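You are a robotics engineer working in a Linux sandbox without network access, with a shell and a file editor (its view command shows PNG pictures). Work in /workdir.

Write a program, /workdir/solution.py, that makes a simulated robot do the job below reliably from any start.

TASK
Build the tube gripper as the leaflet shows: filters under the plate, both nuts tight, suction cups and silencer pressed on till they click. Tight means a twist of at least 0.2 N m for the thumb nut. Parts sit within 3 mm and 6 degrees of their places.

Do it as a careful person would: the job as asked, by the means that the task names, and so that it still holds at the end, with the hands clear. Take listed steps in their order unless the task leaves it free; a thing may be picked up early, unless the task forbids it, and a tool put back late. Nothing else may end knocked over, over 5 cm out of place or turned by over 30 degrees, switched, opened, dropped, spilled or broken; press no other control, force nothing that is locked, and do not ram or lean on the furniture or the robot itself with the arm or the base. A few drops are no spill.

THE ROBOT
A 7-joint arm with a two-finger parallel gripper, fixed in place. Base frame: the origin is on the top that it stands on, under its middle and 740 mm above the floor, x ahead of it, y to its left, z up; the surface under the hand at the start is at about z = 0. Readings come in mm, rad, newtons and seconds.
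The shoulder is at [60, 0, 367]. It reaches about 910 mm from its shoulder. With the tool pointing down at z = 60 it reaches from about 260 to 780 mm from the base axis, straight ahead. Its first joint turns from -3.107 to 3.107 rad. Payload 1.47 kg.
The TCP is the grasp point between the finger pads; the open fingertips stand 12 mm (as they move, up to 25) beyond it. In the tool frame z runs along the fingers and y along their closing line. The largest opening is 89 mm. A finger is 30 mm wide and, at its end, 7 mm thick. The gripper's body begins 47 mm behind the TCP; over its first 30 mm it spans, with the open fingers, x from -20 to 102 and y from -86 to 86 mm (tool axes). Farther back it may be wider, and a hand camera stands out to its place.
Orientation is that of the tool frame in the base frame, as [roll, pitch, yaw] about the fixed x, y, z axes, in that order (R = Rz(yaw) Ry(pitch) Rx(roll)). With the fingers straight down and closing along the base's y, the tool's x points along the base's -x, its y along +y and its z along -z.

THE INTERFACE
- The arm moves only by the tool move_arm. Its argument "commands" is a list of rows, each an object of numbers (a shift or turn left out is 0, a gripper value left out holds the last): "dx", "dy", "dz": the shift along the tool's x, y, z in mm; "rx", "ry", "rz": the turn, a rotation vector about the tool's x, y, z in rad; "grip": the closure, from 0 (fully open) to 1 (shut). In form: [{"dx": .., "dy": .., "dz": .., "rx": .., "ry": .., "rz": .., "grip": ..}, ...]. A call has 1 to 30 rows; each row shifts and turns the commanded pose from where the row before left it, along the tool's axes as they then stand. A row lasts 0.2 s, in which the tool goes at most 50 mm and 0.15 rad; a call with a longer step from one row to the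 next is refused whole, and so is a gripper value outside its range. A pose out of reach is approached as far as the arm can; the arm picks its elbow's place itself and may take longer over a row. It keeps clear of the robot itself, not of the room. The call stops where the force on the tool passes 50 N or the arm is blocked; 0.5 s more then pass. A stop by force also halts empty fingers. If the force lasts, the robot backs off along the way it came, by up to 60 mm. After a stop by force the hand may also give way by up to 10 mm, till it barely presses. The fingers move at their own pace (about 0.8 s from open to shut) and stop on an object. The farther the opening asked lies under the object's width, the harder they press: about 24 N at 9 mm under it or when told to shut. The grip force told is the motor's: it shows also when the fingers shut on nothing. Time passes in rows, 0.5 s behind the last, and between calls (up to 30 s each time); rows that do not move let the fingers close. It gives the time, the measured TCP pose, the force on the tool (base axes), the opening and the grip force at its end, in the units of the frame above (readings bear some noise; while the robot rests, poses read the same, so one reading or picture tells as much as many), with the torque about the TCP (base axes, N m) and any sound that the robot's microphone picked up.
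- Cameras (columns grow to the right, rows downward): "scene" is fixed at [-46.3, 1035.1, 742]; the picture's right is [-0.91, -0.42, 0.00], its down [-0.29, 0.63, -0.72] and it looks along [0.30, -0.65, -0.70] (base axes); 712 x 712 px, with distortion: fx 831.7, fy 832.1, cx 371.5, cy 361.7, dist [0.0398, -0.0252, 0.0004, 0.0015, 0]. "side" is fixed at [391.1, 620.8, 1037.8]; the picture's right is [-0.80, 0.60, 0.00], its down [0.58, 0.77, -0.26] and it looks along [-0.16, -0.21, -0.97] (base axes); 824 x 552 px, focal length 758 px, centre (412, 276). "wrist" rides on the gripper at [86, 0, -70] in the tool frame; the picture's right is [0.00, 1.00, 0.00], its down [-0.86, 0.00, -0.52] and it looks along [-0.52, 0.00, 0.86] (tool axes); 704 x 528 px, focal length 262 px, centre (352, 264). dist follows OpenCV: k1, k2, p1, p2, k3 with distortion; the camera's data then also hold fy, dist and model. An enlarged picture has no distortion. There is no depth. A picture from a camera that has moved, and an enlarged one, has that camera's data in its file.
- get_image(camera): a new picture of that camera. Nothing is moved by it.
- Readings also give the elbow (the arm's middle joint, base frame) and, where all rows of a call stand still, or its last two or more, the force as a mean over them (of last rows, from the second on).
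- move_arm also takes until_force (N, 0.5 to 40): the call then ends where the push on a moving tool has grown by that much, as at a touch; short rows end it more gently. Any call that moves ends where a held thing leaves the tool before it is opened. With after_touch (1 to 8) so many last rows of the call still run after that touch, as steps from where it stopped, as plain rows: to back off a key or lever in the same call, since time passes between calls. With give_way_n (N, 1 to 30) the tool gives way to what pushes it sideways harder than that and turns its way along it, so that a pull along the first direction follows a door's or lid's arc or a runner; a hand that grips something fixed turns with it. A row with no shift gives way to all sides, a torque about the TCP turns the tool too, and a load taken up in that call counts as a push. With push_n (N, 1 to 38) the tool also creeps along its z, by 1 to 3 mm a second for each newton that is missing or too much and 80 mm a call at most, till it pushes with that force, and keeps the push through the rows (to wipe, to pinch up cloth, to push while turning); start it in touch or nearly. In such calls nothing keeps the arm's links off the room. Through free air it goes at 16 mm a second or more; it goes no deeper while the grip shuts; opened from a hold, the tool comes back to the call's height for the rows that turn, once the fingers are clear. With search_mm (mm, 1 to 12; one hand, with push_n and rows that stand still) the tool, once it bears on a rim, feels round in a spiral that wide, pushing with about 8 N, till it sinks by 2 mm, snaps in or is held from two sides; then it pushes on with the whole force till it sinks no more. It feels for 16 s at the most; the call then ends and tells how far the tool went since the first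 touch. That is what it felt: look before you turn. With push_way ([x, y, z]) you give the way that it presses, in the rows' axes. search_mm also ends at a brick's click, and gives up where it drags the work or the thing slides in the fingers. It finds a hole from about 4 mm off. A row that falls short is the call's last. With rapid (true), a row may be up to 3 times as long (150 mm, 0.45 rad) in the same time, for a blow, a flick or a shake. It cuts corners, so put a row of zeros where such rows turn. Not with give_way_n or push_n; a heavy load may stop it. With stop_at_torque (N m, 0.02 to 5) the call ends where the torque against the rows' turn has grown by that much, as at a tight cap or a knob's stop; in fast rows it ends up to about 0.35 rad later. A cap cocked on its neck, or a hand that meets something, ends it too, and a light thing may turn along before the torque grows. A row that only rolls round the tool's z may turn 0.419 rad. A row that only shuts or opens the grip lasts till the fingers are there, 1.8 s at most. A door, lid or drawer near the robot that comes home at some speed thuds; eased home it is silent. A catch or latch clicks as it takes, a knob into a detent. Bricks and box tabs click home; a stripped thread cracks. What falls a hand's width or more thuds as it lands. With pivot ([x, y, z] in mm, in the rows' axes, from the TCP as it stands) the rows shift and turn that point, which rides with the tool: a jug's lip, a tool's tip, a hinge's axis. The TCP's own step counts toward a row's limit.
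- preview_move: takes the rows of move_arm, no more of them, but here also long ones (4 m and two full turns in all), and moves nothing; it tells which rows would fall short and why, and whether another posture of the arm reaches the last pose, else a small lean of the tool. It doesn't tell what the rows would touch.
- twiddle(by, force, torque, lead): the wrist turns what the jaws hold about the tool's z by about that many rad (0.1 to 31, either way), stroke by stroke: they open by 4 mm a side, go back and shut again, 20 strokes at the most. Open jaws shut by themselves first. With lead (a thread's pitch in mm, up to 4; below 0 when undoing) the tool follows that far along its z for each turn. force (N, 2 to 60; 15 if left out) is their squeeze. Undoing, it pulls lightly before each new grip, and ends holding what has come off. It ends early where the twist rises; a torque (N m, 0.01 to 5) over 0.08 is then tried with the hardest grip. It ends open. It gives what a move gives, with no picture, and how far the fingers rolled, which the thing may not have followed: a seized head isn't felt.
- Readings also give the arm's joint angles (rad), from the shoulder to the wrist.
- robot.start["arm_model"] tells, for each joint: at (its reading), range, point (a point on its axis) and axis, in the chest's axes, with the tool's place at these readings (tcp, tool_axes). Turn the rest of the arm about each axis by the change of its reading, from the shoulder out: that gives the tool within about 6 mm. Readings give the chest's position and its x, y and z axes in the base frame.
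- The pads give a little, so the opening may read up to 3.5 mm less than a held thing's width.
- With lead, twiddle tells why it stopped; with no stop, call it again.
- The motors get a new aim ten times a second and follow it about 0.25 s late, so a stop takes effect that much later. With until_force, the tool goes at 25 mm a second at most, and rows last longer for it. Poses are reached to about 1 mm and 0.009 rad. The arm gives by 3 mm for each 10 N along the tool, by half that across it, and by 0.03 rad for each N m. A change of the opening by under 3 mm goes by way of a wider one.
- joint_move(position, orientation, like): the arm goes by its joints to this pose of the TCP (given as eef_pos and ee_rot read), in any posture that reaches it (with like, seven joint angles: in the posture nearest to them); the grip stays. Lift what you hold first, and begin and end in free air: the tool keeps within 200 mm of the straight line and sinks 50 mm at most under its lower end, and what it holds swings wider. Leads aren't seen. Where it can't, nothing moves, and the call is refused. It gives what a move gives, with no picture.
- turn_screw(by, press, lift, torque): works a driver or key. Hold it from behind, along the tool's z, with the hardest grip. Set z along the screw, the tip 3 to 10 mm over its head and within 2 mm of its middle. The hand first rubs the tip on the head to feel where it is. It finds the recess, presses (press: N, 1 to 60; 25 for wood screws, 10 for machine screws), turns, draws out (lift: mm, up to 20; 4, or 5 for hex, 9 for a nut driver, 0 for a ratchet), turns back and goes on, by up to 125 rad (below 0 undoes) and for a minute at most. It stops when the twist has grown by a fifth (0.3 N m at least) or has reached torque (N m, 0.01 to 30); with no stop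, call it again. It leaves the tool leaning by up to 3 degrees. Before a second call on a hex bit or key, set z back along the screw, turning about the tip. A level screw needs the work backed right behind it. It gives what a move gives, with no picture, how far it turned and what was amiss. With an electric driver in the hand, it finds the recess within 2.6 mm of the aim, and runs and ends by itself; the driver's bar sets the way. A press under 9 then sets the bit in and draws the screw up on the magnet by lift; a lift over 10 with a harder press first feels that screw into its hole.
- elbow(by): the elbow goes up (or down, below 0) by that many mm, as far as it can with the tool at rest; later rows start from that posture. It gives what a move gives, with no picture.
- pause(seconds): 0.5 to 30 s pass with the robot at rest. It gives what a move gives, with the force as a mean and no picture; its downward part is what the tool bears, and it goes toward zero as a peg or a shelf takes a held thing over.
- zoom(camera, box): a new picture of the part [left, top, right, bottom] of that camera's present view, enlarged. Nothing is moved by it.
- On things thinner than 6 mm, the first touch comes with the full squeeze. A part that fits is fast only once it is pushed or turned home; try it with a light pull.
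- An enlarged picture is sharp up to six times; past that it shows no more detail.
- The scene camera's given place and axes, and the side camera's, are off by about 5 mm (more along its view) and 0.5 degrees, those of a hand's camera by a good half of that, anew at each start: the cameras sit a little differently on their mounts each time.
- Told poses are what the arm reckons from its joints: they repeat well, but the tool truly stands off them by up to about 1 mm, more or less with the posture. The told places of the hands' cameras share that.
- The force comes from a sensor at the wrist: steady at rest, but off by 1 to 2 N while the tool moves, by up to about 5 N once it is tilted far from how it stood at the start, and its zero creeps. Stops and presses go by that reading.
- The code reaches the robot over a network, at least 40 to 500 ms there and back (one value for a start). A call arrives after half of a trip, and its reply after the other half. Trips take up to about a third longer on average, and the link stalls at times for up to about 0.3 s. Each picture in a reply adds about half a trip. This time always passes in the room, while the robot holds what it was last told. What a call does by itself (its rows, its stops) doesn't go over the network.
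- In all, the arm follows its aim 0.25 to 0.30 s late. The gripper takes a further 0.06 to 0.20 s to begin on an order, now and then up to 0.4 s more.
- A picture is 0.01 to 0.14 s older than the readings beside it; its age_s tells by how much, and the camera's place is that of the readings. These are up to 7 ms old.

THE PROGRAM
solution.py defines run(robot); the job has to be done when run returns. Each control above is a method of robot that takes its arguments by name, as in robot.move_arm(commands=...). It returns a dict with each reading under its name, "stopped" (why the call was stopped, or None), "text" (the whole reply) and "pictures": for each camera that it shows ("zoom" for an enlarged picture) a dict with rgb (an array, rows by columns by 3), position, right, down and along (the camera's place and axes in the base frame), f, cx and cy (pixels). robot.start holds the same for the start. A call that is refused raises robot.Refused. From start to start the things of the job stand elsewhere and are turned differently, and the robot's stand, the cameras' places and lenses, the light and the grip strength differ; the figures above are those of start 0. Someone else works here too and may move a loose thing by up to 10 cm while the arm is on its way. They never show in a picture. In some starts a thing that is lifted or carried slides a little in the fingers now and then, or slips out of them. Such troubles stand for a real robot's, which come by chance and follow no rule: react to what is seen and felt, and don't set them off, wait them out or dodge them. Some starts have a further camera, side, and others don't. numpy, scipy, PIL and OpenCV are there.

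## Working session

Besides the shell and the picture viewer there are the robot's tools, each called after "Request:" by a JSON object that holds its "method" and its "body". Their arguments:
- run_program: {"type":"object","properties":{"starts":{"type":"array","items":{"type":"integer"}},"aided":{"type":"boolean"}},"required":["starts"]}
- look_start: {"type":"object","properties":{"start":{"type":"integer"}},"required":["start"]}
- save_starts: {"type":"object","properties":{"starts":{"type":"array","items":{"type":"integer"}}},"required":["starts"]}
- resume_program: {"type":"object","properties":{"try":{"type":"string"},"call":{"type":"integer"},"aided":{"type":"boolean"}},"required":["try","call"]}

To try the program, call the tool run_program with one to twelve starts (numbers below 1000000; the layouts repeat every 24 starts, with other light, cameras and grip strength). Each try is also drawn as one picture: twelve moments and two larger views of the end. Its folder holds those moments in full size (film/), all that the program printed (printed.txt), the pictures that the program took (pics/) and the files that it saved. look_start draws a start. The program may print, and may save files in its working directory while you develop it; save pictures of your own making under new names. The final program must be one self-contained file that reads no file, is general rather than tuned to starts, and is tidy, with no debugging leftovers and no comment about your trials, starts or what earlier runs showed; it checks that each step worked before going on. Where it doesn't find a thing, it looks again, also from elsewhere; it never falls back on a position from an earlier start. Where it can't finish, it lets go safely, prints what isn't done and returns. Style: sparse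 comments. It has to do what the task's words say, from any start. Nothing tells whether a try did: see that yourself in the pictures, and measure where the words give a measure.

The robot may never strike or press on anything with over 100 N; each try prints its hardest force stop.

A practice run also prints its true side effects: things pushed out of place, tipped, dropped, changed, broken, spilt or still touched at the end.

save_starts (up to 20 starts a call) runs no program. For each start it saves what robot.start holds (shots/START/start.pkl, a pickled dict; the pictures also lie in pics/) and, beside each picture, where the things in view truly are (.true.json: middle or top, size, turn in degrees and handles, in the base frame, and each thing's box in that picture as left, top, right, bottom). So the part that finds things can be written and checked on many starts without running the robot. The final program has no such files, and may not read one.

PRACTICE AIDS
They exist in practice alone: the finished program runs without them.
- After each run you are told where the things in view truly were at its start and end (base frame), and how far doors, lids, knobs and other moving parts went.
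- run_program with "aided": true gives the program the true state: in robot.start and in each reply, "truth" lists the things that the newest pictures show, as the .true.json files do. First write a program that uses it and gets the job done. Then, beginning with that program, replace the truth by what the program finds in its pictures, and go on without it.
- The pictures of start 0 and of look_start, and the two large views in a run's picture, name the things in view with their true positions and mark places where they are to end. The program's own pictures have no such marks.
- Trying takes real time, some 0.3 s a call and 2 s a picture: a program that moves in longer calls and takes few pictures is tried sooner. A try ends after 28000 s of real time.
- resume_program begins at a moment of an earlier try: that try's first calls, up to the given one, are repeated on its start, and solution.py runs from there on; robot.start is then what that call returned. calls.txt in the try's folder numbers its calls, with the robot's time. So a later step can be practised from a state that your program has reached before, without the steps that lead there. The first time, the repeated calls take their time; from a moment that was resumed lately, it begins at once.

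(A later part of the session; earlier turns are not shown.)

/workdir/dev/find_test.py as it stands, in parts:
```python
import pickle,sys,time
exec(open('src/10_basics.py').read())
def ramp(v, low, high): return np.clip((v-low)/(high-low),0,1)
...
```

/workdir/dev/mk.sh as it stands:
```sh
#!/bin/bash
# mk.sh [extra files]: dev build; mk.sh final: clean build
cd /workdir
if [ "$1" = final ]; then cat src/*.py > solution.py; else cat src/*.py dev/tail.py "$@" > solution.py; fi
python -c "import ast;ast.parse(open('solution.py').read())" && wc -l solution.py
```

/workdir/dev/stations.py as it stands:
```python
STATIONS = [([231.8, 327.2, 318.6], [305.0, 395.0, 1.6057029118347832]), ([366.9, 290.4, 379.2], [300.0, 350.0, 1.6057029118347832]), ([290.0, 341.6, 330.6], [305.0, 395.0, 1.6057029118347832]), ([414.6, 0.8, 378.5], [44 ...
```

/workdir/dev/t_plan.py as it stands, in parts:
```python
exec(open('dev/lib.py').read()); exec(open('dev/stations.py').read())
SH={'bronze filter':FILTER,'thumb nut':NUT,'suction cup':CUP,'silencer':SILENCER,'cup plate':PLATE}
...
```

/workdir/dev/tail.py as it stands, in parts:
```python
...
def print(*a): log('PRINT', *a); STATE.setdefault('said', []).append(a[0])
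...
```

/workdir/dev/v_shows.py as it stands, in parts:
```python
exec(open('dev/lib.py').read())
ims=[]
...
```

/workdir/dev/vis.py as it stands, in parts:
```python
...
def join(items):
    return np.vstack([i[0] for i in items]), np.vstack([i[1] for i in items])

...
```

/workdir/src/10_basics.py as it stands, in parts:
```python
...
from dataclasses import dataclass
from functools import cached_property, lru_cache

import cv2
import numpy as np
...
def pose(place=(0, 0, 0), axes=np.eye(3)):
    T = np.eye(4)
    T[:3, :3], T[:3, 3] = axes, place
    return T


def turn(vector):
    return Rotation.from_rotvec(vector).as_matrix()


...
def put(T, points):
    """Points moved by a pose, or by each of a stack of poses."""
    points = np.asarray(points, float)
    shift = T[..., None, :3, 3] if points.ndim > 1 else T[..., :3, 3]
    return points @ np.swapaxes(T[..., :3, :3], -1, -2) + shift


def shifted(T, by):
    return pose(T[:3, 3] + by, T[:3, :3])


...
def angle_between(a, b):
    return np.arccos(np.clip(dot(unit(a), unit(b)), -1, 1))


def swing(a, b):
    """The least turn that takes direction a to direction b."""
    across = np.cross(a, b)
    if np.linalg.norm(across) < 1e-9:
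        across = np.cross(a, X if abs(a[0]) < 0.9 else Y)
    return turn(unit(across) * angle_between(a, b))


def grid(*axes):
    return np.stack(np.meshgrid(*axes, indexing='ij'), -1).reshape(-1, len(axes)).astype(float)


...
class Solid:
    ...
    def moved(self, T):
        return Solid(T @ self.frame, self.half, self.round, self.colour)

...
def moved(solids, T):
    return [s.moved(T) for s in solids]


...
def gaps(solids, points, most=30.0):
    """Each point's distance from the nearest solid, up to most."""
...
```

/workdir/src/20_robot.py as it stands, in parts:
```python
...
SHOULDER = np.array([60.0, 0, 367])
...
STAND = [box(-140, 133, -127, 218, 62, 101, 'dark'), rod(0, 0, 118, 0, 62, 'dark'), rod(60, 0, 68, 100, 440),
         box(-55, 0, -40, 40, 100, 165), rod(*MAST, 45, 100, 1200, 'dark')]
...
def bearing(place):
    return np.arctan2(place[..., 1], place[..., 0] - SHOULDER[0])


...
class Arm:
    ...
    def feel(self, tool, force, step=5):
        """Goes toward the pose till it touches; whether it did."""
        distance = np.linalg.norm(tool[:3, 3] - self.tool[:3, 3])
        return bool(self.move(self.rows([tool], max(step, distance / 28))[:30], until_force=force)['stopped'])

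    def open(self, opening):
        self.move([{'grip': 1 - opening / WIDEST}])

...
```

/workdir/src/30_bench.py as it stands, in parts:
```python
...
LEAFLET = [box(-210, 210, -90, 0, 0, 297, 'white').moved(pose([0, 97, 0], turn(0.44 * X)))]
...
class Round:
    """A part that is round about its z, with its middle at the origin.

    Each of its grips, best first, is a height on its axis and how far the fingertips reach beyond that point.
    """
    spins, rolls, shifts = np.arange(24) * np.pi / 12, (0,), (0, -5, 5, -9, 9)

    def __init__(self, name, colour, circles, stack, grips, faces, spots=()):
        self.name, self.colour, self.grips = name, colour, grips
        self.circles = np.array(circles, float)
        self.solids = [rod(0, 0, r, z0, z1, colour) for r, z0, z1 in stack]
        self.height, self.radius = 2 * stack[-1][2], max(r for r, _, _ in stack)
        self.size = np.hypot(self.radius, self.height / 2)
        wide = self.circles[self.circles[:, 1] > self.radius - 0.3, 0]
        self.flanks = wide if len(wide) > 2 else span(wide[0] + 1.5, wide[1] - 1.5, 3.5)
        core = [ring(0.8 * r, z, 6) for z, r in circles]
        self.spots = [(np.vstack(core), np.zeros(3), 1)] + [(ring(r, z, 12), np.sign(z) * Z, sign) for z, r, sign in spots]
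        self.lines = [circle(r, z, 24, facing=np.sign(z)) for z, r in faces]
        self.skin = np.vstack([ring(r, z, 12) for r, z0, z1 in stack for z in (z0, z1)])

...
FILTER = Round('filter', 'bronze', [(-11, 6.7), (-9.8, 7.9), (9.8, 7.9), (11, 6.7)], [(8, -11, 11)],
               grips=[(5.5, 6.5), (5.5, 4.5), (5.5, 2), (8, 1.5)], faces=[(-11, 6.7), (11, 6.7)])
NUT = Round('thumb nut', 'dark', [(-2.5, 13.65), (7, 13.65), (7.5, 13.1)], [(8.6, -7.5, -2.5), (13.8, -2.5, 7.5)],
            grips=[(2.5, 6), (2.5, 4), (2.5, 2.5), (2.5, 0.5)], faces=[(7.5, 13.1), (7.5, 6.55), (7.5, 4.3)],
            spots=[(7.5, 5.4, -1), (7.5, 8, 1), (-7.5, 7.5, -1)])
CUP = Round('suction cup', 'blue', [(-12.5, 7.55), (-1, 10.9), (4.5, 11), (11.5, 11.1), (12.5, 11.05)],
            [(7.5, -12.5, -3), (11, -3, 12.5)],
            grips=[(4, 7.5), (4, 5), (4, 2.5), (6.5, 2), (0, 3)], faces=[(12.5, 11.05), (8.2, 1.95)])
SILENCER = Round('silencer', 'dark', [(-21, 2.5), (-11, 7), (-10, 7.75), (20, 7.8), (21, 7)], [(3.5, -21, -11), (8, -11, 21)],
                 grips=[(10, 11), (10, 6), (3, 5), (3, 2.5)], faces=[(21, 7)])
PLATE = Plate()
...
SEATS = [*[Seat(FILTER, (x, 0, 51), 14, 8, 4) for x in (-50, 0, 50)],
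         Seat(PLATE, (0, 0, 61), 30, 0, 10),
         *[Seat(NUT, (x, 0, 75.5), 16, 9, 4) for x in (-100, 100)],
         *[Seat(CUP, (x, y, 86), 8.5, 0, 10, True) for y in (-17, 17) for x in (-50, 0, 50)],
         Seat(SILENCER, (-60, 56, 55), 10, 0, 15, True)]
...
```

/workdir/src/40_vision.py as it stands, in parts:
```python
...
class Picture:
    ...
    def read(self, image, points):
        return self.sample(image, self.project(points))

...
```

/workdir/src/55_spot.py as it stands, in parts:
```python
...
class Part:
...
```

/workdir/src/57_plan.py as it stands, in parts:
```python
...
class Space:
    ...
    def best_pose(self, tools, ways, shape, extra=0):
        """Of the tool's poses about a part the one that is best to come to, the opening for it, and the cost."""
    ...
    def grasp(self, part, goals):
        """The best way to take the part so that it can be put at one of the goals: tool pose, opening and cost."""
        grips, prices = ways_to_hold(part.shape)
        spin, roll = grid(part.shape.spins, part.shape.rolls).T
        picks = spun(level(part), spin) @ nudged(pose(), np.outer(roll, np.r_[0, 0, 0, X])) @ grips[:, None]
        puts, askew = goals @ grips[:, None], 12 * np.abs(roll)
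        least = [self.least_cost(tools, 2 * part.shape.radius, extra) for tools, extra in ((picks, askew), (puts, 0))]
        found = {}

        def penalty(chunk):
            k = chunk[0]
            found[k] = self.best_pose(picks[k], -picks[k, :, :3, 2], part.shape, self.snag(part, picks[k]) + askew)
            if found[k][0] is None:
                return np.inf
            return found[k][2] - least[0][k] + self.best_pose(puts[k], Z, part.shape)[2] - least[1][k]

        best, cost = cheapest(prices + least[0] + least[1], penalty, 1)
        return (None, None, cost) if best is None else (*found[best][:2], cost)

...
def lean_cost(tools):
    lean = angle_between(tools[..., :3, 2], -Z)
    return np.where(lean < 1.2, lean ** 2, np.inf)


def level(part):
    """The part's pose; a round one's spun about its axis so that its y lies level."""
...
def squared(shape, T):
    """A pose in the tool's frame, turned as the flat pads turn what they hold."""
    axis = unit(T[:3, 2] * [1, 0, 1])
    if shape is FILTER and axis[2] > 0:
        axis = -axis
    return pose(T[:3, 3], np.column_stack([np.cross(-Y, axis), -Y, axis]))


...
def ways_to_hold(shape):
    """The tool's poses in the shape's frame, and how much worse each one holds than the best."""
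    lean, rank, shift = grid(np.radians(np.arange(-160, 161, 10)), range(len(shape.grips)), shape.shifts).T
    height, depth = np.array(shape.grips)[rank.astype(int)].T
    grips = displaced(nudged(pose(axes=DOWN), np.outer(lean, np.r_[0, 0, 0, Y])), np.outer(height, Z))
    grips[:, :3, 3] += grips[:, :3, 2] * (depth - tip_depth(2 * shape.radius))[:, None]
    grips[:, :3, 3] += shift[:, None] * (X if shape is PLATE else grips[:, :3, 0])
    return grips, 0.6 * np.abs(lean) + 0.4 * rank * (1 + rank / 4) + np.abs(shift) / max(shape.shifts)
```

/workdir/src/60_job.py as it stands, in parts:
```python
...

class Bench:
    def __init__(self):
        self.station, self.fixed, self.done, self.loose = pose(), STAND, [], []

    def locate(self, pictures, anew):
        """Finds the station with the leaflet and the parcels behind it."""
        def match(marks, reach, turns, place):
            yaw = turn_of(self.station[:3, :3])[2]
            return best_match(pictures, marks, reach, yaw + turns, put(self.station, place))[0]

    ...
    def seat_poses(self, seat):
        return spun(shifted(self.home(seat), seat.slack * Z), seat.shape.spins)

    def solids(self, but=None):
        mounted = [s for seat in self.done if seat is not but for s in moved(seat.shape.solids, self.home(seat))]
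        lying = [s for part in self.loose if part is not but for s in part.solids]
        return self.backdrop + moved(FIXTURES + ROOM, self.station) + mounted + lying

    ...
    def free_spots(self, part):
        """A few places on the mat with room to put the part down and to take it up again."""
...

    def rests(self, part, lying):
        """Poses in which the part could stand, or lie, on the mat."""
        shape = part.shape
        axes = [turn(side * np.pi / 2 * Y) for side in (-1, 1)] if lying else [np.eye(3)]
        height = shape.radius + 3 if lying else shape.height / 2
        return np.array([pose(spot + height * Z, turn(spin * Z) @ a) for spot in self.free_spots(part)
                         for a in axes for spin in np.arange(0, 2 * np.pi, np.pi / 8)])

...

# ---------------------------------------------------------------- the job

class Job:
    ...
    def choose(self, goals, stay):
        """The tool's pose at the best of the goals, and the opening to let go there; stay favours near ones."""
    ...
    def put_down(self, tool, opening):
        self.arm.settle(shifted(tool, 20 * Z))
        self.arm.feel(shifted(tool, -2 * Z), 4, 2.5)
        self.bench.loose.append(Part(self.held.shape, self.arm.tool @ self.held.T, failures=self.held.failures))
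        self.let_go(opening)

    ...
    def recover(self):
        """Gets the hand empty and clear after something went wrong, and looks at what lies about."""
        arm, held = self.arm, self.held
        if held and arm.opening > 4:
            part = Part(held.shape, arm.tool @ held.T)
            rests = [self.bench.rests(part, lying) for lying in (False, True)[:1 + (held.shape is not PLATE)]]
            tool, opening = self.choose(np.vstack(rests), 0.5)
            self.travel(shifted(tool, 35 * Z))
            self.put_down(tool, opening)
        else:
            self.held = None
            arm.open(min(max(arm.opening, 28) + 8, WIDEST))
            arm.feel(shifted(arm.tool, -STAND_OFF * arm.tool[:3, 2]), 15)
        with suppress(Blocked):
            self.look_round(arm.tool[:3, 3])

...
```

```bash
cd /workdir && cp -r src tmp/src_bak1 && python - <<'E'
import re
p='src/60_job.py'; s=open(p).read()
a=s.index('    def rests(self, part, lying):'); b=s.index('# ---------------------------------------------------------------- the job')
s=s[:a]+'''    def rests(self, part):
        """Ways to set the part down more upright than it is, each a price and poses; it falls the last bit."""
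        spots, now = self.free_spots(part), angle_between(level(part)[:3, 2], Z)
        for price, tilt, drop in RESTS:
            if spots and tilt <= now:
                height = drop - (part.shape.skin @ turn(tilt * Y)[2]).min()
                spins = np.arange(16) * np.pi / 8 if tilt < 1 else grid([-1.57, 1.57], [-0.4, 0, 0.4]).sum(1)
                yield price, np.array([pose(spot + height * Z, turn((bearing(spot) + spin) * Z) @ turn(side * Y))
                                       for spot in spots for spin in spins for side in {tilt, -tilt}])

    def plan(self, part, seat):
        """The tool's pose and opening to take the part, and where to put it first if it can't go straight to the seat."""
        for give in (0, 2.5)[:1 + (part.failures > 1)]:
            space, best, least = self.space(part, give), None, np.inf
            for price, goals in chain([(0, self.seat_poses(seat))], self.rests(part)):
                if least < price + 1:
                    break
                tool, opening, cost = space.grasp(part, goals)
                if cost + price < least:
                    best, least = (tool, opening, goals if price else None), cost + price
            if best:
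                return best


'''+s[b:]
s=s.replace('''            part = Part(held.shape, arm.tool @ held.T)
            rests = [self.bench.rests(part, lying) for lying in (False, True)[:1 + (held.shape is not PLATE)]]
            tool, opening = self.choose(np.vstack(rests), 0.5)
''','''            rests = self.bench.rests(Part(held.shape, arm.tool @ held.T))
            tool, opening = self.choose(np.vstack([goals for _, goals in rests]), 0.5)
''')
s=s.replace("self.arm.feel(shifted(tool, -2 * Z), 4, 2.5)","self.arm.feel(shifted(tool, -12 * Z), 4, 2.5)")
s=s.replace('''class Bench:
''','''RESTS = [(3, 0, 0), (4.5, 0, 4), (6, 0.25, 4), (20, 1.15, 4), (21, 1.15, 11), (23, 1.57, 5), (25, 1.92, 5)]  # price, tilt, drop


class Bench:
''')
open(p,'w').write(s)
p='src/10_basics.py'; s=open(p).read()
s=s.replace("from functools import cached_property, lru_cache\n","from functools import cached_property, lru_cache\nfrom itertools import chain\n"); open(p,'w').write(s)
p='src/30_bench.py'; s=open(p).read()
s=s.replace("spins, rolls, shifts = np.arange(24) * np.pi / 12, (0,), (0, -5, 5, -9, 9)","spins, shifts = np.arange(24) * np.pi / 12, (0, -5, 5, -9, 9, -12, 12)")
s=s.replace("""faces, spots=()):
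        self.name, self.colour, self.grips = name, colour, grips""","""faces, spots=(), rolls=(0,)):
        self.name, self.colour, self.grips, self.rolls = name, colour, grips, rolls""")
s=s.replace("faces=[(-11, 6.7), (11, 6.7)])","faces=[(-11, 6.7), (11, 6.7)], rolls=(0, np.pi))")
open(p,'w').write(s)
p='src/57_plan.py'; s=open(p).read()
s=s.replace("12 * np.abs(roll)","12 * np.abs(np.sin(roll))")
s=s.replace("np.abs(shift) / max(shape.shifts)","np.abs(shift / shape.shifts[4]) ** 1.5")
open(p,'w').write(s)
E
cat > dev/t_odd.py <<'E'
exec(open('dev/lib.py').read()); exec(open('dev/stations.py').read())
rng=np.random.default_rng(int(sys.argv[1]))
for sh,att,h in ((FILTER,90,8),(CUP,90,11),(CUP,180,12.5),(SILENCER,90,8),(SILENCER,180,21),(NUT,180,7.5),(NUT,90,13.8),(NUT,33,10.5)):
    print(sh.name,att)
    for k in range(4):
        x,y,yaw=STATIONS[rng.integers(24)][1]; b=Bench(); b.station=pose([x,y,0],turn(yaw*Z)); b.backdrop=STAND+moved(LEAFLET,b.station@pose([0,-320,0]))
        seat=[s for s in SEATS if s.shape is sh][-1]; b.done=SEATS[:SEATS.index(seat)]
        while 1:
            p=put(b.station,[rng.uniform(-350,350),rng.uniform(-150,200),h]); r=np.linalg.norm((p-SHOULDER)[:2])
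            if gaps([s for s in b.solids() if s.frame[2,3]>0],p[None],60)[0]>35 and 250<r<720: break
        part=Part(sh,pose(p,turn(rng.uniform(0,7)*Z)@turn(np.radians(att)*X)),failures=1); out=[]
        for step in range(5):
            b.loose=[part]
            t=time.time(); plan=b.plan(part,seat); t=time.time()-t
            if plan is None: out.append(f'NONE r{r:.0f} {t:.0f}s'); break
            tool,op,rests=plan; inh=squared(sh,np.linalg.inv(tool)@part.T); b.loose=[]
            goals=b.seat_poses(seat) if rests is None else rests
            pt=b.space().best_pose(goals@np.linalg.inv(inh),Z,sh)[0]
            if pt is None: out.append('NOPUT'); break
            T=pt@inh; tilt=angle_between(T[:3,2],Z); low=put(T,sh.skin)[:,2].min()
            out.append(f"{'seat' if rests is None else f't{np.degrees(tilt):.0f} d{low:.0f}'} l{np.degrees(angle_between(tool[:3,2],-Z)):.0f}>{np.degrees(angle_between(pt[:3,2],-Z)):.0f} x{inh[0,3]:.0f} z{inh[2,3]:.0f} {t:.0f}s")
            if rests is None: break
            if tilt<.5 or sh is NUT and tilt<1.3: part=Part(sh,pose(T[:3,3]*[1,1,0]+sh.height/2*Z),failures=1)
            else: part=Part(sh,pose(T[:3,3]*[1,1,0]+sh.radius*Z,swing(T[:3,2],T[:3,2]*[1,1,0])@T[:3,:3]),failures=1)
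        print('    ',' | '.join(out),flush=True)
E
head -20 dev/lib.py; dev/mk.sh; python dev/t_odd.py 1
```

```text
import pickle,sys,time,json,glob
for f in sorted(glob.glob('/workdir/src/[1-5]*.py')): exec(compile(open(f).read(),f,'exec'))
np.set_printoptions(precision=2,suppress=True,linewidth=200)
def draw(p,pts,col=(0,0,255),im=None,gamma=.75):
    im=(255*(p.rgb[...,::-1]/255.)**gamma).astype(np.uint8).copy() if im is None else im
    for u in p.project(pts): cv2.circle(im,tuple(np.round(np.clip(u,-2000,2000)*16).astype(int)),24,col,-1,cv2.LINE_AA,4)
    return im
def mont(ims,cols,sc=1,name='tmp/m.png'):
    ims=[cv2.resize(i,None,fx=sc,fy=sc,interpolation=cv2.INTER_AREA) for i in ims]
    while len(ims)%cols: ims.append(ims[0]*0)
    cv2.imwrite(name,np.vstack([np.hstack(ims[i:i+cols]) for i in range(0,len(ims),cols)]))
def hand_at(l): return moved(finger_solids(l['opening'])+body_solids(l['opening']),l['tool'])
for f in sorted(glob.glob('/workdir/src/6*.py')): exec(compile(open(f).read(),f,'exec'))
def heavy(v,run):
    if isinstance(v,tuple) and v[0]=='pic':
        p=Picture.__new__(Picture); p.__dict__.update(v[1]); p.hand=heavy(v[2],run)
        order=[int(l.split()[0]) for l in open(run+'/calls.txt') if l.split()[-1] in ('zoom','get_image')]; files=sorted((f for f in glob.glob(run+'/pics/*.png') if '/000_' not in f),key=lambda f:int(f.split('/')[-1].split('_')[0]))
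        p.rgb=cv2.imread(files[order.index(p.n)])[...,::-1].copy(); return p
    if isinstance(v,tuple) and v[0]=='solid': return Solid(*v[1:])
    if isinstance(v,tuple) and v[0]=='shape': return {s.name:s for s in SHAPES}[v[1]]
1613 solution.py
filter 90
     t14 d4 l40>36 x5 z26 1s | seat l10>10 x1 z26 1s
     t0 d4 l30>60 x-2 z27 1s | seat l0>0 x0 z24 1s
     t14 d4 l10>66 x-5 z24 2s | seat l0>0 x0 z24 1s
     t0 d4 l30>60 x-2 z27 1s | seat l0>0 x0 z24 0s
suction cup 90
     seat l30>60 x6 z26 2s
     t14 d4 l18>66 x-4 z23 1s | seat l0>0 x0 z21 0s
     seat l33>60 x-3 z26 4s
     seat l30>60 x2 z24 1s
suction cup 180
     t110 d5 l40>30 x6 z19 1s | seat l40>50 x-2 z25 2s
     t110 d5 l50>20 x-9 z17 1s | seat l30>60 x-2 z24 4s
     t110 d5 l40>30 x6 z19 1s | seat l30>60 x6 z26 2s
     t90 d5 l60>30 x-6 z20 1s | seat l30>60 x-2 z24 4s
silencer 90
     t66 d4 l0>24 x10 z19 1s | seat l40>50 x-7 z24 1s
     t66 d4 l15>24 x-3 z22 1s | seat l40>50 x-7 z24 2s
     t14 d4 l10>66 x2 z20 1s | seat l10>10 x2 z23 0s
     t0 d0 l30>60 x6 z24 1s | seat l10>10 x2 z23 0s
silencer 180
     t110 d5 l40>30 x-2 z17 2s | seat l50>40 x-6 z26 1s
     t110 d5 l40>30 x-2 z17 1s | seat l50>40 x-6 z26 1s
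     t110 d5 l40>30 x-2 z17 2s | seat l50>40 x-6 z26 1s
     t110 d5 l40>30 x-2 z17 1s | seat l50>40 x-6 z26 2s
thumb nut 180
     t110 d5 l40>30 x10 z22 1s | seat l30>60 x2 z22 1s
     t90 d5 l60>30 x-10 z23 1s | seat l30>60 x2 z22 2s
     t110 d5 l40>30 x10 z22 1s | seat l30>60 x2 z22 1s
     t90 d5 l60>30 x-10 z23 1s | seat l30>60 x2 z22 2s
thumb nut 90
     t66 d4 l10>34 x2 z18 0s | seat l0>0 x0 z21 0s
     t14 d4 l18>66 x-7 z22 1s | seat l10>10 x0 z21 0s
     t66 d4 l15>24 x2 z18 1s | seat l0>0 x0 z21 0s
     seat l30>60 x2 z22 1s
thumb nut 33
     seat l13>20 x1 z21 0s
     seat l3>30 x1 z21 1s
     seat l8>30 x1 z21 0s
     seat l13>20 x-1 z21 0s
```

```bash
cd /workdir && sed -i 's/(25, 1.92, 5)\]/(25, 1.75, 6)]/' src/60_job.py && sed -i 's/np.where(lean < 1.2, lean \*\* 2, np.inf)/np.where(lean < 1.1, lean ** 2 + lean ** 6, np.inf)/' src/57_plan.py && dev/mk.sh && python dev/t_odd.py 2
```

```text
1613 solution.py
filter 90
     t14 d4 l40>36 x-5 z26 2s | seat l0>0 x0 z24 1s
     t0 d0 l50>40 x-4 z29 2s | seat l0>0 x0 z24 1s
     t14 d4 l40>36 x5 z26 1s | seat l0>0 x-0 z24 1s
     t14 d4 l40>36 x5 z26 1s | seat l0>0 x0 z24 1s
suction cup 90
     t66 d4 l15>24 x4 z20 1s | t0 d-0 l30>60 x-6 z26 4s | seat l10>10 x1 z21 0s
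     seat l33>60 x-3 z26 1s
     t14 d4 l25>56 x3 z25 0s | seat l0>0 x0 z21 0s
     seat l42>50 x-7 z27 2s
suction cup 180
     t100 d6 l40>40 x-5 z22 1s | seat l40>50 x-2 z25 3s
     t100 d6 l50>30 x-6 z19 1s | seat l40>50 x-2 z25 3s
     t90 d5 l60>30 x-6 z20 1s | seat l40>50 x-2 z25 4s
     t90 d5 l60>30 x-6 z20 1s | seat l40>50 x-2 z25 3s
silencer 90
     seat l50>40 x-6 z26 2s
     t66 d4 l10>34 x8 z19 1s | seat l40>50 x-7 z24 1s
     t14 d4 l20>56 x2 z23 1s | seat l10>10 x2 z23 0s
     t14 d4 l30>46 x9 z24 1s | seat l10>10 x2 z23 0s
silencer 180
     t100 d6 l40>40 x-2 z17 1s | seat l40>50 x-7 z24 2s
     t100 d6 l40>40 x-2 z17 1s | seat l50>40 x-6 z26 1s
     t100 d6 l40>40 x-2 z17 1s | seat l40>50 x-7 z24 1s
     t100 d6 l40>40 x2 z17 1s | t14 d4 l20>56 x2 z23 1s | seat l10>10 x2 z23 0s
thumb nut 180
     t100 d6 l40>40 x10 z22 1s | seat l40>50 x2 z23 1s
     t100 d6 l40>40 x10 z22 1s | seat l30>60 x2 z22 2s
     t100 d6 l40>40 x-10 z22 1s | seat l30>60 x2 z22 3s
     t90 d5 l60>30 x-10 z23 1s | seat l30>60 x2 z22 2s
thumb nut 90
     seat l42>50 x-3 z25 2s
     t14 d4 l25>56 x-2 z25 2s | seat l0>0 x0 z21 0s
     seat l40>50 x2 z23 1s
     t14 d4 l25>56 x-2 z25 0s | seat l0>0 x0 z21 0s
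thumb nut 33
     seat l13>20 x-1 z21 0s
     seat l23>10 x5 z21 0s
     seat l13>20 x-1 z21 0s
     seat l8>30 x1 z21 0s
```

Request:
{"method": "run_program", "body": {"starts": [36,37,38,39,40,41,42,43,44,45,46,47], "aided": true}}

```text
start 36: the program ran to its end; ended at 828 s after 359 calls; force stops 0; side effects: none; picture: runs/026_start36/film.png
truly, at the start (base frame, mm): bronze filter middle [618.0, -167.0, 11.0], turned 130.0 degrees; bronze filter middle [524.0, -115.0, 11.0], turned -36.0 degrees; bronze filter middle [217.0, -325.0, 11.0], turned -84.0 degrees; cup plate middle [768.0, -172.0, 14.0], turned 127.0 degrees; thumb nut middle [186.0, -415.0, 8.0], turned 97.0 degrees; thumb nut middle [-64.0, -369.0, 8.0], turned 158.0 degrees; suction cup middle [335.0, -388.0, 13.0], turned 67.0 degrees; suction cup middle [285.0, -447.0, 13.0], turned -164.0 degrees; suction cup middle [96.0, -150.0, 13.0], turned 49.0 degrees; suction cup middle [215.0, -98.0, 13.0], turned -76.0 degrees; suction cup middle [463.0, -213.0, 13.0], turned 32.0 degrees; suction cup middle [367.0, -106.0, 13.0], turned 93.0 degrees; silencer middle [471.0, -358.0, 21.0], turned 138.0 degrees; leaflet middle [358.0, -583.0, 133.0], turned -178.0 degrees; taped parcel middle [-80.0, -575.0, 28.0], turned -178.0 degrees
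truly, at the end (base frame, mm): bronze filter middle [351.0, -255.0, 51.0], turned 131.0 degrees; bronze filter middle [300.0, -255.0, 51.0], turned -48.0 degrees; bronze filter middle [400.0, -255.0, 51.0], turned -76.0 degrees; cup plate middle [349.0, -255.0, 68.0], turned 0.0 degrees; thumb nut middle [450.0, -255.0, 75.0], turned 68.0 degrees; thumb nut middle [250.0, -255.0, 75.0], turned 160.0 degrees; suction cup middle [299.0, -272.0, 86.0], turned 110.0 degrees; suction cup middle [349.0, -238.0, 86.0], turned 61.0 degrees; suction cup middle [299.0, -238.0, 86.0], turned 49.0 degrees; suction cup middle [399.0, -238.0, 86.0], turned -136.0 degrees; suction cup middle [349.0, -272.0, 86.0], turned 17.0 degrees; suction cup middle [399.0, -272.0, 86.0], turned 168.0 degrees; silencer middle [290.0, -199.0, 55.0], turned -162.0 degrees; leaflet middle [358.0, -583.0, 133.0], turned -178.0 degrees
The tube gripper is built. retries 0

start 37: the program ran to its end; ended at 1100 s after 489 calls; force stops 0; side effects: none; picture: runs/026_start37/film.png
truly, at the start (base frame, mm): bronze filter middle [725.0, -206.0, 11.0], turned 64.0 degrees; bronze filter middle [534.0, -155.0, 11.0], turned -2.0 degrees; bronze filter middle [555.0, -448.0, 11.0], turned -119.0 degrees; cup plate middle [602.0, -366.0, 20.0], turned -62.0 degrees; thumb nut middle [-19.0, -299.0, 10.0], turned -103.0 degrees; thumb nut middle [309.0, -463.0, 8.0], turned -68.0 degrees; suction cup middle [249.0, -399.0, 13.0], turned -91.0 degrees; suction cup middle [46.0, -328.0, 19.0], turned -20.0 degrees; suction cup middle [213.0, -327.0, 11.0], turned 89.0 degrees; suction cup middle [342.0, -142.0, 13.0], turned -123.0 degrees; suction cup middle [106.0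, -319.0, 19.0], turned -65.0 degrees; suction cup middle [-16.0, -145.0, 13.0], turned 108.0 degrees; silencer middle [358.0, -401.0, 21.0], turned -17.0 degrees; leaflet middle [318.0, -605.0, 133.0], turned -179.0 degrees
truly, at the end (base frame, mm): bronze filter middle [399.0, -305.0, 51.0], turned 63.0 degrees; bronze filter middle [350.0, -305.0, 51.0], turned 3.0 degrees; bronze filter middle [301.0, -305.0, 51.0], turned -119.0 degrees; cup plate middle [350.0, -306.0, 68.0], turned 0.0 degrees; thumb nut middle [250.0, -305.0, 75.0], turned -114.0 degrees; thumb nut middle [450.0, -305.0, 75.0], turned -95.0 degrees; suction cup middle [350.0, -289.0, 86.0], turned 54.0 degrees; suction cup middle [400.0, -323.0, 86.0], turned -20.0 degrees; suction cup middle [400.0, -289.0, 86.0], turned -42.0 degrees; suction cup middle [300.0, -323.0, 86.0], turned -153.0 degrees; suction cup middle [300.0, -289.0, 86.0], turned -124.0 degrees; suction cup middle [350.0, -323.0, 86.0], turned 152.0 degrees; silencer middle [290.0, -249.0, 55.0], turned -33.0 degrees; leaflet middle [318.0, -605.0, 133.0], turned -179.0 degrees
The tube gripper is built. retries 3

start 38: the program ran to its end; ended at 988 s after 358 calls; force stops 0; side effects: none; picture: runs/026_start38/film.png
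truly, at the start (base frame, mm): bronze filter middle [746.0, 12.0, 11.0], turned 35.0 degrees; bronze filter middle [446.0, -118.0, 11.0], turned 54.0 degrees; bronze filter middle [478.0, -69.0, 11.0], turned 107.0 degrees; cup plate middle [769.0, -279.0, 32.0], turned -19.0 degrees; thumb nut middle [386.0, -63.0, 8.0], turned 77.0 degrees; thumb nut middle [387.0, -375.0, 8.0], turned 37.0 degrees; suction cup middle [294.0, -59.0, 13.0], turned 142.0 degrees; suction cup middle [517.0, -303.0, 13.0], turned -48.0 degrees; suction cup middle [357.0, -127.0, 13.0], turned -75.0 degrees; suction cup middle [46.0, -175.0, 13.0], turned -3.0 degrees; suction cup middle [216.0, -223.0, 19.0], turned -59.0 degrees; suction cup middle [303.0, -357.0, 13.0], turned 25.0 degrees; silencer middle [324.0, -267.0, 21.0], turned -78.0 degrees; leaflet middle [422.0, -529.0, 133.0], turned 176.0 degrees; taped parcel middle [20.0, -525.0, 28.0], turned -178.0 degrees
truly, at the end (base frame, mm): bronze filter middle [500.0, -205.0, 51.0], turned 43.0 degrees; bronze filter middle [401.0, -205.0, 51.0], turned 49.0 degrees; bronze filter middle [451.0, -205.0, 51.0], turned 115.0 degrees; cup plate middle [450.0, -205.0, 68.0], turned 0.0 degrees; thumb nut middle [350.0, -205.0, 75.0], turned 48.0 degrees; thumb nut middle [550.0, -205.0, 75.0], turned 13.0 degrees; suction cup middle [450.0, -222.0, 86.0], turned 172.0 degrees; suction cup middle [500.0, -222.0, 86.0], turned -47.0 degrees; suction cup middle [500.0, -188.0, 86.0], turned -119.0 degrees; suction cup middle [400.0, -188.0, 86.0], turned -8.0 degrees; suction cup middle [450.0, -188.0, 86.0], turned -134.0 degrees; suction cup middle [400.0, -222.0, 86.0], turned 70.0 degrees; silencer middle [390.0, -149.0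, 55.0], turned -48.0 degrees; leaflet middle [422.0, -529.0, 133.0], turned 176.0 degrees
The tube gripper is built. retries 0

start 39: the program ran to its end; ended at 880 s after 373 calls; force stops 0; side effects: none; picture: runs/026_start39/film.png
truly, at the start (base frame, mm): bronze filter middle [435.0, 159.0, 11.0], turned 24.0 degrees; bronze filter middle [332.0, -45.0, 11.0], turned -53.0 degrees; bronze filter middle [473.0, 180.0, 11.0], turned -116.0 degrees; cup plate middle [275.0, 276.0, 32.0], turned 22.0 degrees; thumb nut middle [811.0, -163.0, 8.0], turned -60.0 degrees; thumb nut middle [515.0, 94.0, 8.0], turned 156.0 degrees; suction cup middle [618.0, -358.0, 13.0], turned -114.0 degrees; suction cup middle [748.0, -110.0, 13.0], turned 144.0 degrees; suction cup middle [610.0, -56.0, 13.0], turned 121.0 degrees; suction cup middle [316.0, -135.0, 13.0], turned 36.0 degrees; suction cup middle [600.0, -186.0, 19.0], turned -10.0 degrees; suction cup middle [837.0, -230.0, 13.0], turned -166.0 degrees; silencer middle [567.0, 21.0, 21.0], turned 75.0 degrees; leaflet middle [696.0, 183.0, 133.0], turned -41.0 degrees
truly, at the end (base frame, mm): cup plate middle [464.0, -33.0, 68.0], turned -45.0 degrees; thumb nut middle [392.0, 39.0, 75.0], turned 19.0 degrees; thumb nut middle [534.0, -103.0, 75.0], turned 116.0 degrees; suction cup middle [476.0, -20.0, 86.0], turned -99.0 degrees; suction cup middle [416.0, -10.0, 86.0], turned -3.0 degrees; suction cup middle [511.0, -56.0, 86.0], turned 135.0 degrees; suction cup middle [488.0, -80.0, 86.0], turned -69.0 degrees; suction cup middle [452.0, -45.0, 86.0], turned -10.0 degrees; suction cup middle [440.0, 15.0, 86.0], turned -2.0 degrees; silencer middle [466.0, -114.0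, 55.0], turned 60.0 degrees; leaflet middle [696.0, 183.0, 133.0], turned -41.0 degrees
The tube gripper is built. retries 0

start 40: the program ran to its end; ended at 866 s after 376 calls; force stops 0; side effects: none; picture: runs/026_start40/film.png
truly, at the start (base frame, mm): bronze filter middle [124.0, 486.0, 11.0], turned -151.0 degrees; bronze filter middle [169.0, 564.0, 11.0], turned -30.0 degrees; bronze filter middle [267.0, 490.0, 11.0], turned -38.0 degrees; cup plate middle [337.0, 554.0, 26.0], turned -86.0 degrees; thumb nut middle [338.0, 98.0, 14.0], turned 157.0 degrees; thumb nut middle [483.0, -38.0, 8.0], turned 100.0 degrees; suction cup middle [375.0, 399.0, 13.0], turned -46.0 degrees; suction cup middle [411.0, 167.0, 13.0], turned 53.0 degrees; suction cup middle [202.0, 276.0, 13.0], turned -164.0 degrees; suction cup middle [394.0, 290.0, 13.0], turned -72.0 degrees; suction cup middle [477.0, 222.0, 13.0], turned -11.0 degrees; suction cup middle [293.0, 29.0, 19.0], turned 84.0 degrees; silencer middle [414.0, 250.0, 21.0], turned 29.0 degrees
truly, at the end (base frame, mm): bronze filter middle [306.0, 350.0, 51.0], turned -149.0 degrees; bronze filter middle [305.0, 300.0, 51.0], turned -19.0 degrees; bronze filter middle [305.0, 250.0, 51.0], turned -41.0 degrees; cup plate middle [305.0, 301.0, 68.0], turned -90.0 degrees; thumb nut middle [305.0, 200.0, 75.0], turned 131.0 degrees; thumb nut middle [305.0, 400.0, 75.0], turned 75.0 degrees; suction cup middle [322.0, 351.0, 86.0], turned -16.0 degrees; suction cup middle [287.0, 251.0, 86.0], turned 24.0 degrees; suction cup middle [288.0, 301.0, 86.0], turned 77.0 degrees; suction cup middle [322.0, 301.0, 86.0], turned 3.0 degrees; suction cup middle [321.0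, 251.0, 86.0], turned 35.0 degrees; suction cup middle [288.0, 351.0, 86.0], turned 84.0 degrees; silencer middle [249.0, 240.0, 55.0], turned 0.0 degrees; leaflet middle [635.0, 332.0, 133.0], turned -92.0 degrees
The tube gripper is built. retries 0

start 41: the program ran to its end; ended at 1073 s after 462 calls; force stops 0; side effects: none; picture: runs/026_start41/film.png
truly, at the start (base frame, mm): bronze filter middle [466.0, 573.0, 11.0], turned 111.0 degrees; bronze filter middle [196.0, 302.0, 11.0], turned 4.0 degrees; bronze filter middle [399.0, 194.0, 11.0], turned -52.0 degrees; cup plate middle [252.0, 631.0, 14.0], turned 84.0 degrees; thumb nut middle [291.0, -125.0, 8.0], turned -56.0 degrees; thumb nut middle [233.0, 100.0, 8.0], turned 80.0 degrees; suction cup middle [388.0, -70.0, 19.0], turned 173.0 degrees; suction cup middle [360.0, 361.0, 13.0], turned 97.0 degrees; suction cup middle [434.0, 138.0, 13.0], turned 106.0 degrees; suction cup middle [492.0, 321.0, 13.0], turned -112.0 degrees; suction cup middle [345.0, -156.0, 13.0], turned -83.0 degrees; suction cup middle [207.0, -43.0, 13.0], turned 89.0 degrees; silencer middle [310.0, -48.0, 27.0], turned -115.0 degrees; leaflet middle [645.0, 280.0, 133.0], turned -89.0 degrees
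truly, at the end (base frame, mm): bronze filter middle [305.0, 201.0, 51.0], turned 49.0 degrees; bronze filter middle [305.0, 301.0, 51.0], turned 13.0 degrees; bronze filter middle [305.0, 251.0, 51.0], turned -48.0 degrees; cup plate middle [305.0, 251.0, 68.0], turned 90.0 degrees; thumb nut middle [305.0, 350.0, 75.0], turned -36.0 degrees; thumb nut middle [305.0, 150.0, 75.0], turned 54.0 degrees; suction cup middle [289.0, 201.0, 86.0], turned -172.0 degrees; suction cup middle [322.0, 251.0, 86.0], turned 127.0 degrees; suction cup middle [323.0, 201.0, 86.0], turned 122.0 degrees; suction cup middle [322.0, 301.0, 86.0], turned -97.0 degrees; suction cup middle [288.0, 251.0, 86.0], turned -53.0 degrees; suction cup middle [288.0, 301.0, 86.0], turned 123.0 degrees; silencer middle [249.0, 190.0, 55.0], turned -100.0 degrees; leaflet middle [645.0, 280.0, 133.0], turned -89.0 degrees
The tube gripper is built. retries 2

start 42: the program ran to its end; ended at 48 s after 27 calls; force stops 0; side effects: none; picture: runs/026_start42/film.png
truly, at the start (base frame, mm): bronze filter middle [205.0, 618.0, 11.0], turned 148.0 degrees; bronze filter middle [249.0, 478.0, 11.0], turned 74.0 degrees; bronze filter middle [183.0, 289.0, 11.0], turned -7.0 degrees; cup plate middle [272.0, 645.0, 24.0], turned 161.0 degrees; thumb nut middle [356.0, 284.0, 16.0], turned 46.0 degrees; thumb nut middle [308.0, 139.0, 14.0], turned 120.0 degrees; suction cup middle [410.0, 188.0, 13.0], turned -169.0 degrees; suction cup middle [479.0, 196.0, 13.0], turned 15.0 degrees; suction cup middle [197.0, -23.0, 13.0], turned -46.0 degrees; suction cup middle [343.0, 39.0, 19.0], turned -112.0 degrees; suction cup middle [237.0, 162.0, 13.0], turned 42.0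 degrees; suction cup middle [305.0, -126.0, 13.0], turned -18.0 degrees; silencer middle [341.0, 87.0, 27.0], turned 116.0 degrees; taped parcel middle [625.0, -130.0, 28.0], turned -88.0 degrees; leaflet middle [619.0, 334.0, 133.0], turned -86.0 degrees
truly, at the end (base frame, mm): bronze filter middle [205.0, 618.0, 11.0], turned 148.0 degrees; bronze filter middle [249.0, 478.0, 11.0], turned 74.0 degrees; bronze filter middle [183.0, 289.0, 11.0], turned -7.0 degrees; cup plate middle [272.0, 645.0, 24.0], turned 161.0 degrees; thumb nut middle [356.0, 284.0, 16.0], turned 46.0 degrees; thumb nut middle [308.0, 139.0, 14.0], turned 120.0 degrees; suction cup middle [410.0, 188.0, 13.0], turned -169.0 degrees; suction cup middle [479.0, 196.0, 13.0], turned 15.0 degrees; suction cup middle [197.0, -23.0, 13.0], turned -46.0 degrees; suction cup middle [343.0, 39.0, 19.0], turned -112.0 degrees; suction cup middle [237.0, 162.0, 13.0], turned 42.0 degrees; suction cup middle [305.0, -126.0, 13.0], turned -18.0 degrees; silencer middle [341.0, 87.0, 27.0], turned 116.0 degrees
Not done: filter, filter, filter, cup pl retries 1

start 43: the program ran to its end; ended at 50 s after 27 calls; force stops 0; side effects: none; picture: runs/026_start43/film.png
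truly, at the start (base frame, mm): bronze filter middle [140.0, 536.0, 11.0], turned -110.0 degrees; bronze filter middle [184.0, 556.0, 11.0], turned -100.0 degrees; bronze filter middle [170.0, 358.0, 11.0], turned -112.0 degrees; cup plate middle [306.0, 622.0, 18.0], turned -76.0 degrees; thumb nut middle [301.0, -67.0, 11.0], turned 25.0 degrees; thumb nut middle [317.0, -5.0, 14.0], turned -3.0 degrees; suction cup middle [458.0, 156.0, 13.0], turned -21.0 degrees; suction cup middle [466.0, 35.0, 13.0], turned 9.0 degrees; suction cup middle [340.0, 43.0, 19.0], turned -121.0 degrees; suction cup middle [255.0, 450.0, 13.0], turned -78.0 degrees; suction cup middle [217.0, 285.0, 13.0], turned -53.0 degrees; suction cup middle [396.0, 289.0, 13.0], turned 169.0 degrees; silencer middle [190.0, 238.0, 21.0], turned 116.0 degrees; leaflet middle [630.0, 286.0, 133.0], turned -88.0 degrees
truly, at the end (base frame, mm): bronze filter middle [140.0, 536.0, 11.0], turned -110.0 degrees; bronze filter middle [184.0, 556.0, 11.0], turned -100.0 degrees; bronze filter middle [170.0, 358.0, 11.0], turned -112.0 degrees; cup plate middle [306.0, 622.0, 18.0], turned -76.0 degrees; thumb nut middle [301.0, -67.0, 11.0], turned 25.0 degrees; thumb nut middle [317.0, -5.0, 14.0], turned -3.0 degrees; suction cup middle [458.0, 156.0, 13.0], turned -21.0 degrees; suction cup middle [466.0, 35.0, 13.0], turned 9.0 degrees; suction cup middle [340.0, 43.0, 19.0], turned -121.0 degrees; suction cup middle [255.0, 450.0, 13.0], turned -78.0 degrees; suction cup middle [217.0, 285.0, 13.0], turned -53.0 degrees; suction cup middle [396.0, 289.0, 13.0], turned 169.0 degrees; silencer middle [190.0, 238.0, 21.0], turned 116.0 degrees
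Not done: filter, filter, filter, cup pl retries 1

start 44: the program ran to its end; ended at 841 s after 366 calls; force stops 0; side effects: none; picture: runs/026_start44/film.png
truly, at the start (base frame, mm): bronze filter middle [397.0, 359.0, 11.0], turned 18.0 degrees; bronze filter middle [454.0, 387.0, 11.0], turned -104.0 degrees; bronze filter middle [127.0, 550.0, 11.0], turned 157.0 degrees; cup plate middle [202.0, 485.0, 14.0], turned -18.0 degrees; thumb nut middle [406.0, 253.0, 8.0], turned 106.0 degrees; thumb nut middle [189.0, -12.0, 8.0], turned -104.0 degrees; suction cup middle [482.0, 28.0, 13.0], turned 109.0 degrees; suction cup middle [440.0, 126.0, 13.0], turned -32.0 degrees; suction cup middle [441.0, 181.0, 13.0], turned 143.0 degrees; suction cup middle [205.0, 153.0, 13.0], turned 145.0 degrees; suction cup middle [148.0, 328.0, 13.0], turned 38.0 degrees; suction cup middle [376.0, -119.0, 13.0], turned 126.0 degrees; silencer middle [321.0, 4.0, 27.0], turned 47.0 degrees
truly, at the end (base frame, mm): bronze filter middle [304.0, 250.0, 51.0], turned 19.0 degrees; bronze filter middle [305.0, 300.0, 51.0], turned -109.0 degrees; bronze filter middle [306.0, 350.0, 51.0], turned 155.0 degrees; cup plate middle [306.0, 301.0, 68.0], turned -90.0 degrees; thumb nut middle [305.0, 400.0, 75.0], turned 77.0 degrees; thumb nut middle [305.0, 200.0, 75.0], turned -138.0 degrees; suction cup middle [323.0, 251.0, 86.0], turned 139.0 degrees; suction cup middle [323.0, 351.0, 86.0], turned 28.0 degrees; suction cup middle [289.0, 301.0, 86.0], turned 83.0 degrees; suction cup middle [323.0, 301.0, 86.0], turned 175.0 degrees; suction cup middle [289.0, 351.0, 86.0], turned -22.0 degrees; suction cup middle [289.0, 251.0,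 86.0], turned 141.0 degrees; silencer middle [249.0, 240.0, 55.0], turned 48.0 degrees; leaflet middle [621.0, 280.0, 133.0], turned -97.0 degrees
The tube gripper is built. retries 0

start 45: the program ran to its end; ended at 1002 s after 374 calls; force stops 0; side effects: none; picture: runs/026_start45/film.png
truly, at the start (base frame, mm): bronze filter middle [487.0, -272.0, 11.0], turned -130.0 degrees; bronze filter middle [379.0, -145.0, 11.0], turned 72.0 degrees; bronze filter middle [232.0, -193.0, 11.0], turned -165.0 degrees; cup plate middle [631.0, -272.0, 14.0], turned 123.0 degrees; thumb nut middle [223.0, -414.0, 8.0], turned -111.0 degrees; thumb nut middle [7.0, -404.0, 14.0], turned -3.0 degrees; suction cup middle [128.0, -369.0, 13.0], turned -121.0 degrees; suction cup middle [67.0, -204.0, 13.0], turned 7.0 degrees; suction cup middle [-135.0, -279.0, 13.0], turned 90.0 degrees; suction cup middle [253.0, -478.0, 13.0], turned 146.0 degrees; suction cup middle [-57.0, -351.0, 19.0], turned -83.0 degrees; suction cup middle [155.0, -465.0, 13.0], turned -31.0 degrees; silencer middle [0.0, -344.0, 27.0], turned 90.0 degrees; leaflet middle [220.0, -638.0, 133.0], turned -176.0 degrees; taped parcel middle [-180.0, -625.0, 28.0], turned -178.0 degrees
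truly, at the end (base frame, mm): bronze filter middle [250.0, -305.0, 51.0], turned -131.0 degrees; bronze filter middle [200.0, -305.0, 51.0], turned 69.0 degrees; bronze filter middle [300.0, -305.0, 51.0], turned -168.0 degrees; cup plate middle [251.0, -306.0, 68.0], turned 180.0 degrees; thumb nut middle [350.0, -305.0, 75.0], turned -128.0 degrees; thumb nut middle [150.0, -305.0, 75.0], turned -30.0 degrees; suction cup middle [251.0, -289.0, 86.0], turned -107.0 degrees; suction cup middle [251.0, -323.0, 86.0], turned 37.0 degrees; suction cup middle [301.0, -323.0, 86.0], turned 119.0 degrees; suction cup middle [201.0, -323.0, 86.0], turned 57.0 degrees; suction cup middle [301.0, -289.0, 86.0], turned -68.0 degrees; suction cup middle [201.0, -289.0, 86.0], turned 58.0 degrees; silencer middle [190.0, -249.0, 55.0], turned 120.0 degrees; leaflet middle [220.0, -638.0, 133.0], turned -176.0 degrees
The tube gripper is built. retries 1

start 46: the program ran to its end; ended at 1003 s after 355 calls; force stops 0; side effects: none; picture: runs/026_start46/film.png
truly, at the start (base frame, mm): bronze filter middle [538.0, 31.0, 11.0], turned -150.0 degrees; bronze filter middle [305.0, -58.0, 11.0], turned 180.0 degrees; bronze filter middle [505.0, 114.0, 11.0], turned 20.0 degrees; cup plate middle [296.0, 257.0, 32.0], turned 136.0 degrees; thumb nut middle [613.0, 19.0, 8.0], turned 13.0 degrees; thumb nut middle [753.0, -190.0, 14.0], turned -134.0 degrees; suction cup middle [704.0, -80.0, 13.0], turned -79.0 degrees; suction cup middle [554.0, -354.0, 13.0], turned 49.0 degrees; suction cup middle [507.0, -4.0, 21.0], turned -167.0 degrees; suction cup middle [399.0, -140.0, 13.0], turned -88.0 degrees; suction cup middle [517.0, -167.0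, 13.0], turned -66.0 degrees; suction cup middle [716.0, -366.0, 13.0], turned 56.0 degrees; silencer middle [374.0, -197.0, 21.0], turned -127.0 degrees; leaflet middle [650.0, 191.0, 133.0], turned -46.0 degrees; taped parcel middle [385.0, 499.0, 35.0], turned -47.0 degrees
truly, at the end (base frame, mm): bronze filter middle [428.0, 4.0, 51.0], turned -152.0 degrees; bronze filter middle [499.0, -68.0, 51.0], turned 175.0 degrees; bronze filter middle [462.0, -32.0, 51.0], turned 23.0 degrees; cup plate middle [464.0, -32.0, 68.0], turned -45.0 degrees; thumb nut middle [392.0, 39.0, 75.0], turned -54.0 degrees; thumb nut middle [534.0, -103.0, 75.0], turned -165.0 degrees; suction cup middle [441.0, 16.0, 86.0], turned -94.0 degrees; suction cup middle [452.0, -44.0, 86.0], turned 34.0 degrees; suction cup middle [417.0, -8.0, 86.0], turned -167.0 degrees; suction cup middle [476.0, -20.0, 86.0], turned -117.0 degrees; suction cup middle [488.0, -79.0, 86.0], turned -65.0 degrees; suction cup middle [512.0, -55.0, 86.0], turned 161.0 degrees; silencer middle [466.0, -114.0, 55.0], turned 9.0 degrees; leaflet middle [650.0, 191.0, 133.0], turned -46.0 degrees
The tube gripper is built. retries 0

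start 47: the program ran to its end; ended at 911 s after 352 calls; force stops 0; side effects: none; picture: runs/026_start47/film.png
truly, at the start (base frame, mm): bronze filter middle [142.0, 438.0, 11.0], turned -87.0 degrees; bronze filter middle [210.0, 641.0, 11.0], turned 27.0 degrees; bronze filter middle [228.0, 439.0, 11.0], turned 87.0 degrees; cup plate middle [99.0, 688.0, 14.0], turned -43.0 degrees; thumb nut middle [434.0, 172.0, 8.0], turned -22.0 degrees; thumb nut middle [325.0, 4.0, 14.0], turned -10.0 degrees; suction cup middle [397.0, 287.0, 13.0], turned -82.0 degrees; suction cup middle [141.0, 370.0, 13.0], turned -42.0 degrees; suction cup middle [447.0, 277.0, 13.0], turned 98.0 degrees; suction cup middle [422.0, 113.0, 13.0], turned 36.0 degrees; suction cup middle [302.0, 90.0, 19.0], turned 124.0 degrees; suction cup middle [154.0, 54.0, 13.0], turned 132.0 degrees; silencer middle [348.0, -79.0, 21.0], turned 51.0 degrees; leaflet middle [595.0, 327.0, 133.0], turned -89.0 degrees
truly, at the end (base frame, mm): bronze filter middle [255.0, 250.0, 51.0], turned -86.0 degrees; bronze filter middle [255.0, 350.0, 51.0], turned 25.0 degrees; bronze filter middle [255.0, 300.0, 51.0], turned 78.0 degrees; cup plate middle [255.0, 301.0, 68.0], turned -90.0 degrees; thumb nut middle [255.0, 400.0, 75.0], turned -48.0 degrees; thumb nut middle [255.0, 200.0, 75.0], turned -37.0 degrees; suction cup middle [272.0, 251.0, 86.0], turned -54.0 degrees; suction cup middle [238.0, 251.0, 86.0], turned -177.0 degrees; suction cup middle [272.0, 351.0, 86.0], turned 94.0 degrees; suction cup middle [272.0, 301.0, 86.0], turned 6.0 degrees; suction cup middle [238.0, 351.0, 86.0], turned 109.0 degrees; suction cup middle [238.0, 301.0,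 86.0], turned 131.0 degrees; silencer middle [199.0, 240.0, 55.0], turned 81.0 degrees; leaflet middle [595.0, 327.0, 133.0], turned -89.0 degrees
The tube gripper is built. retries 0
```

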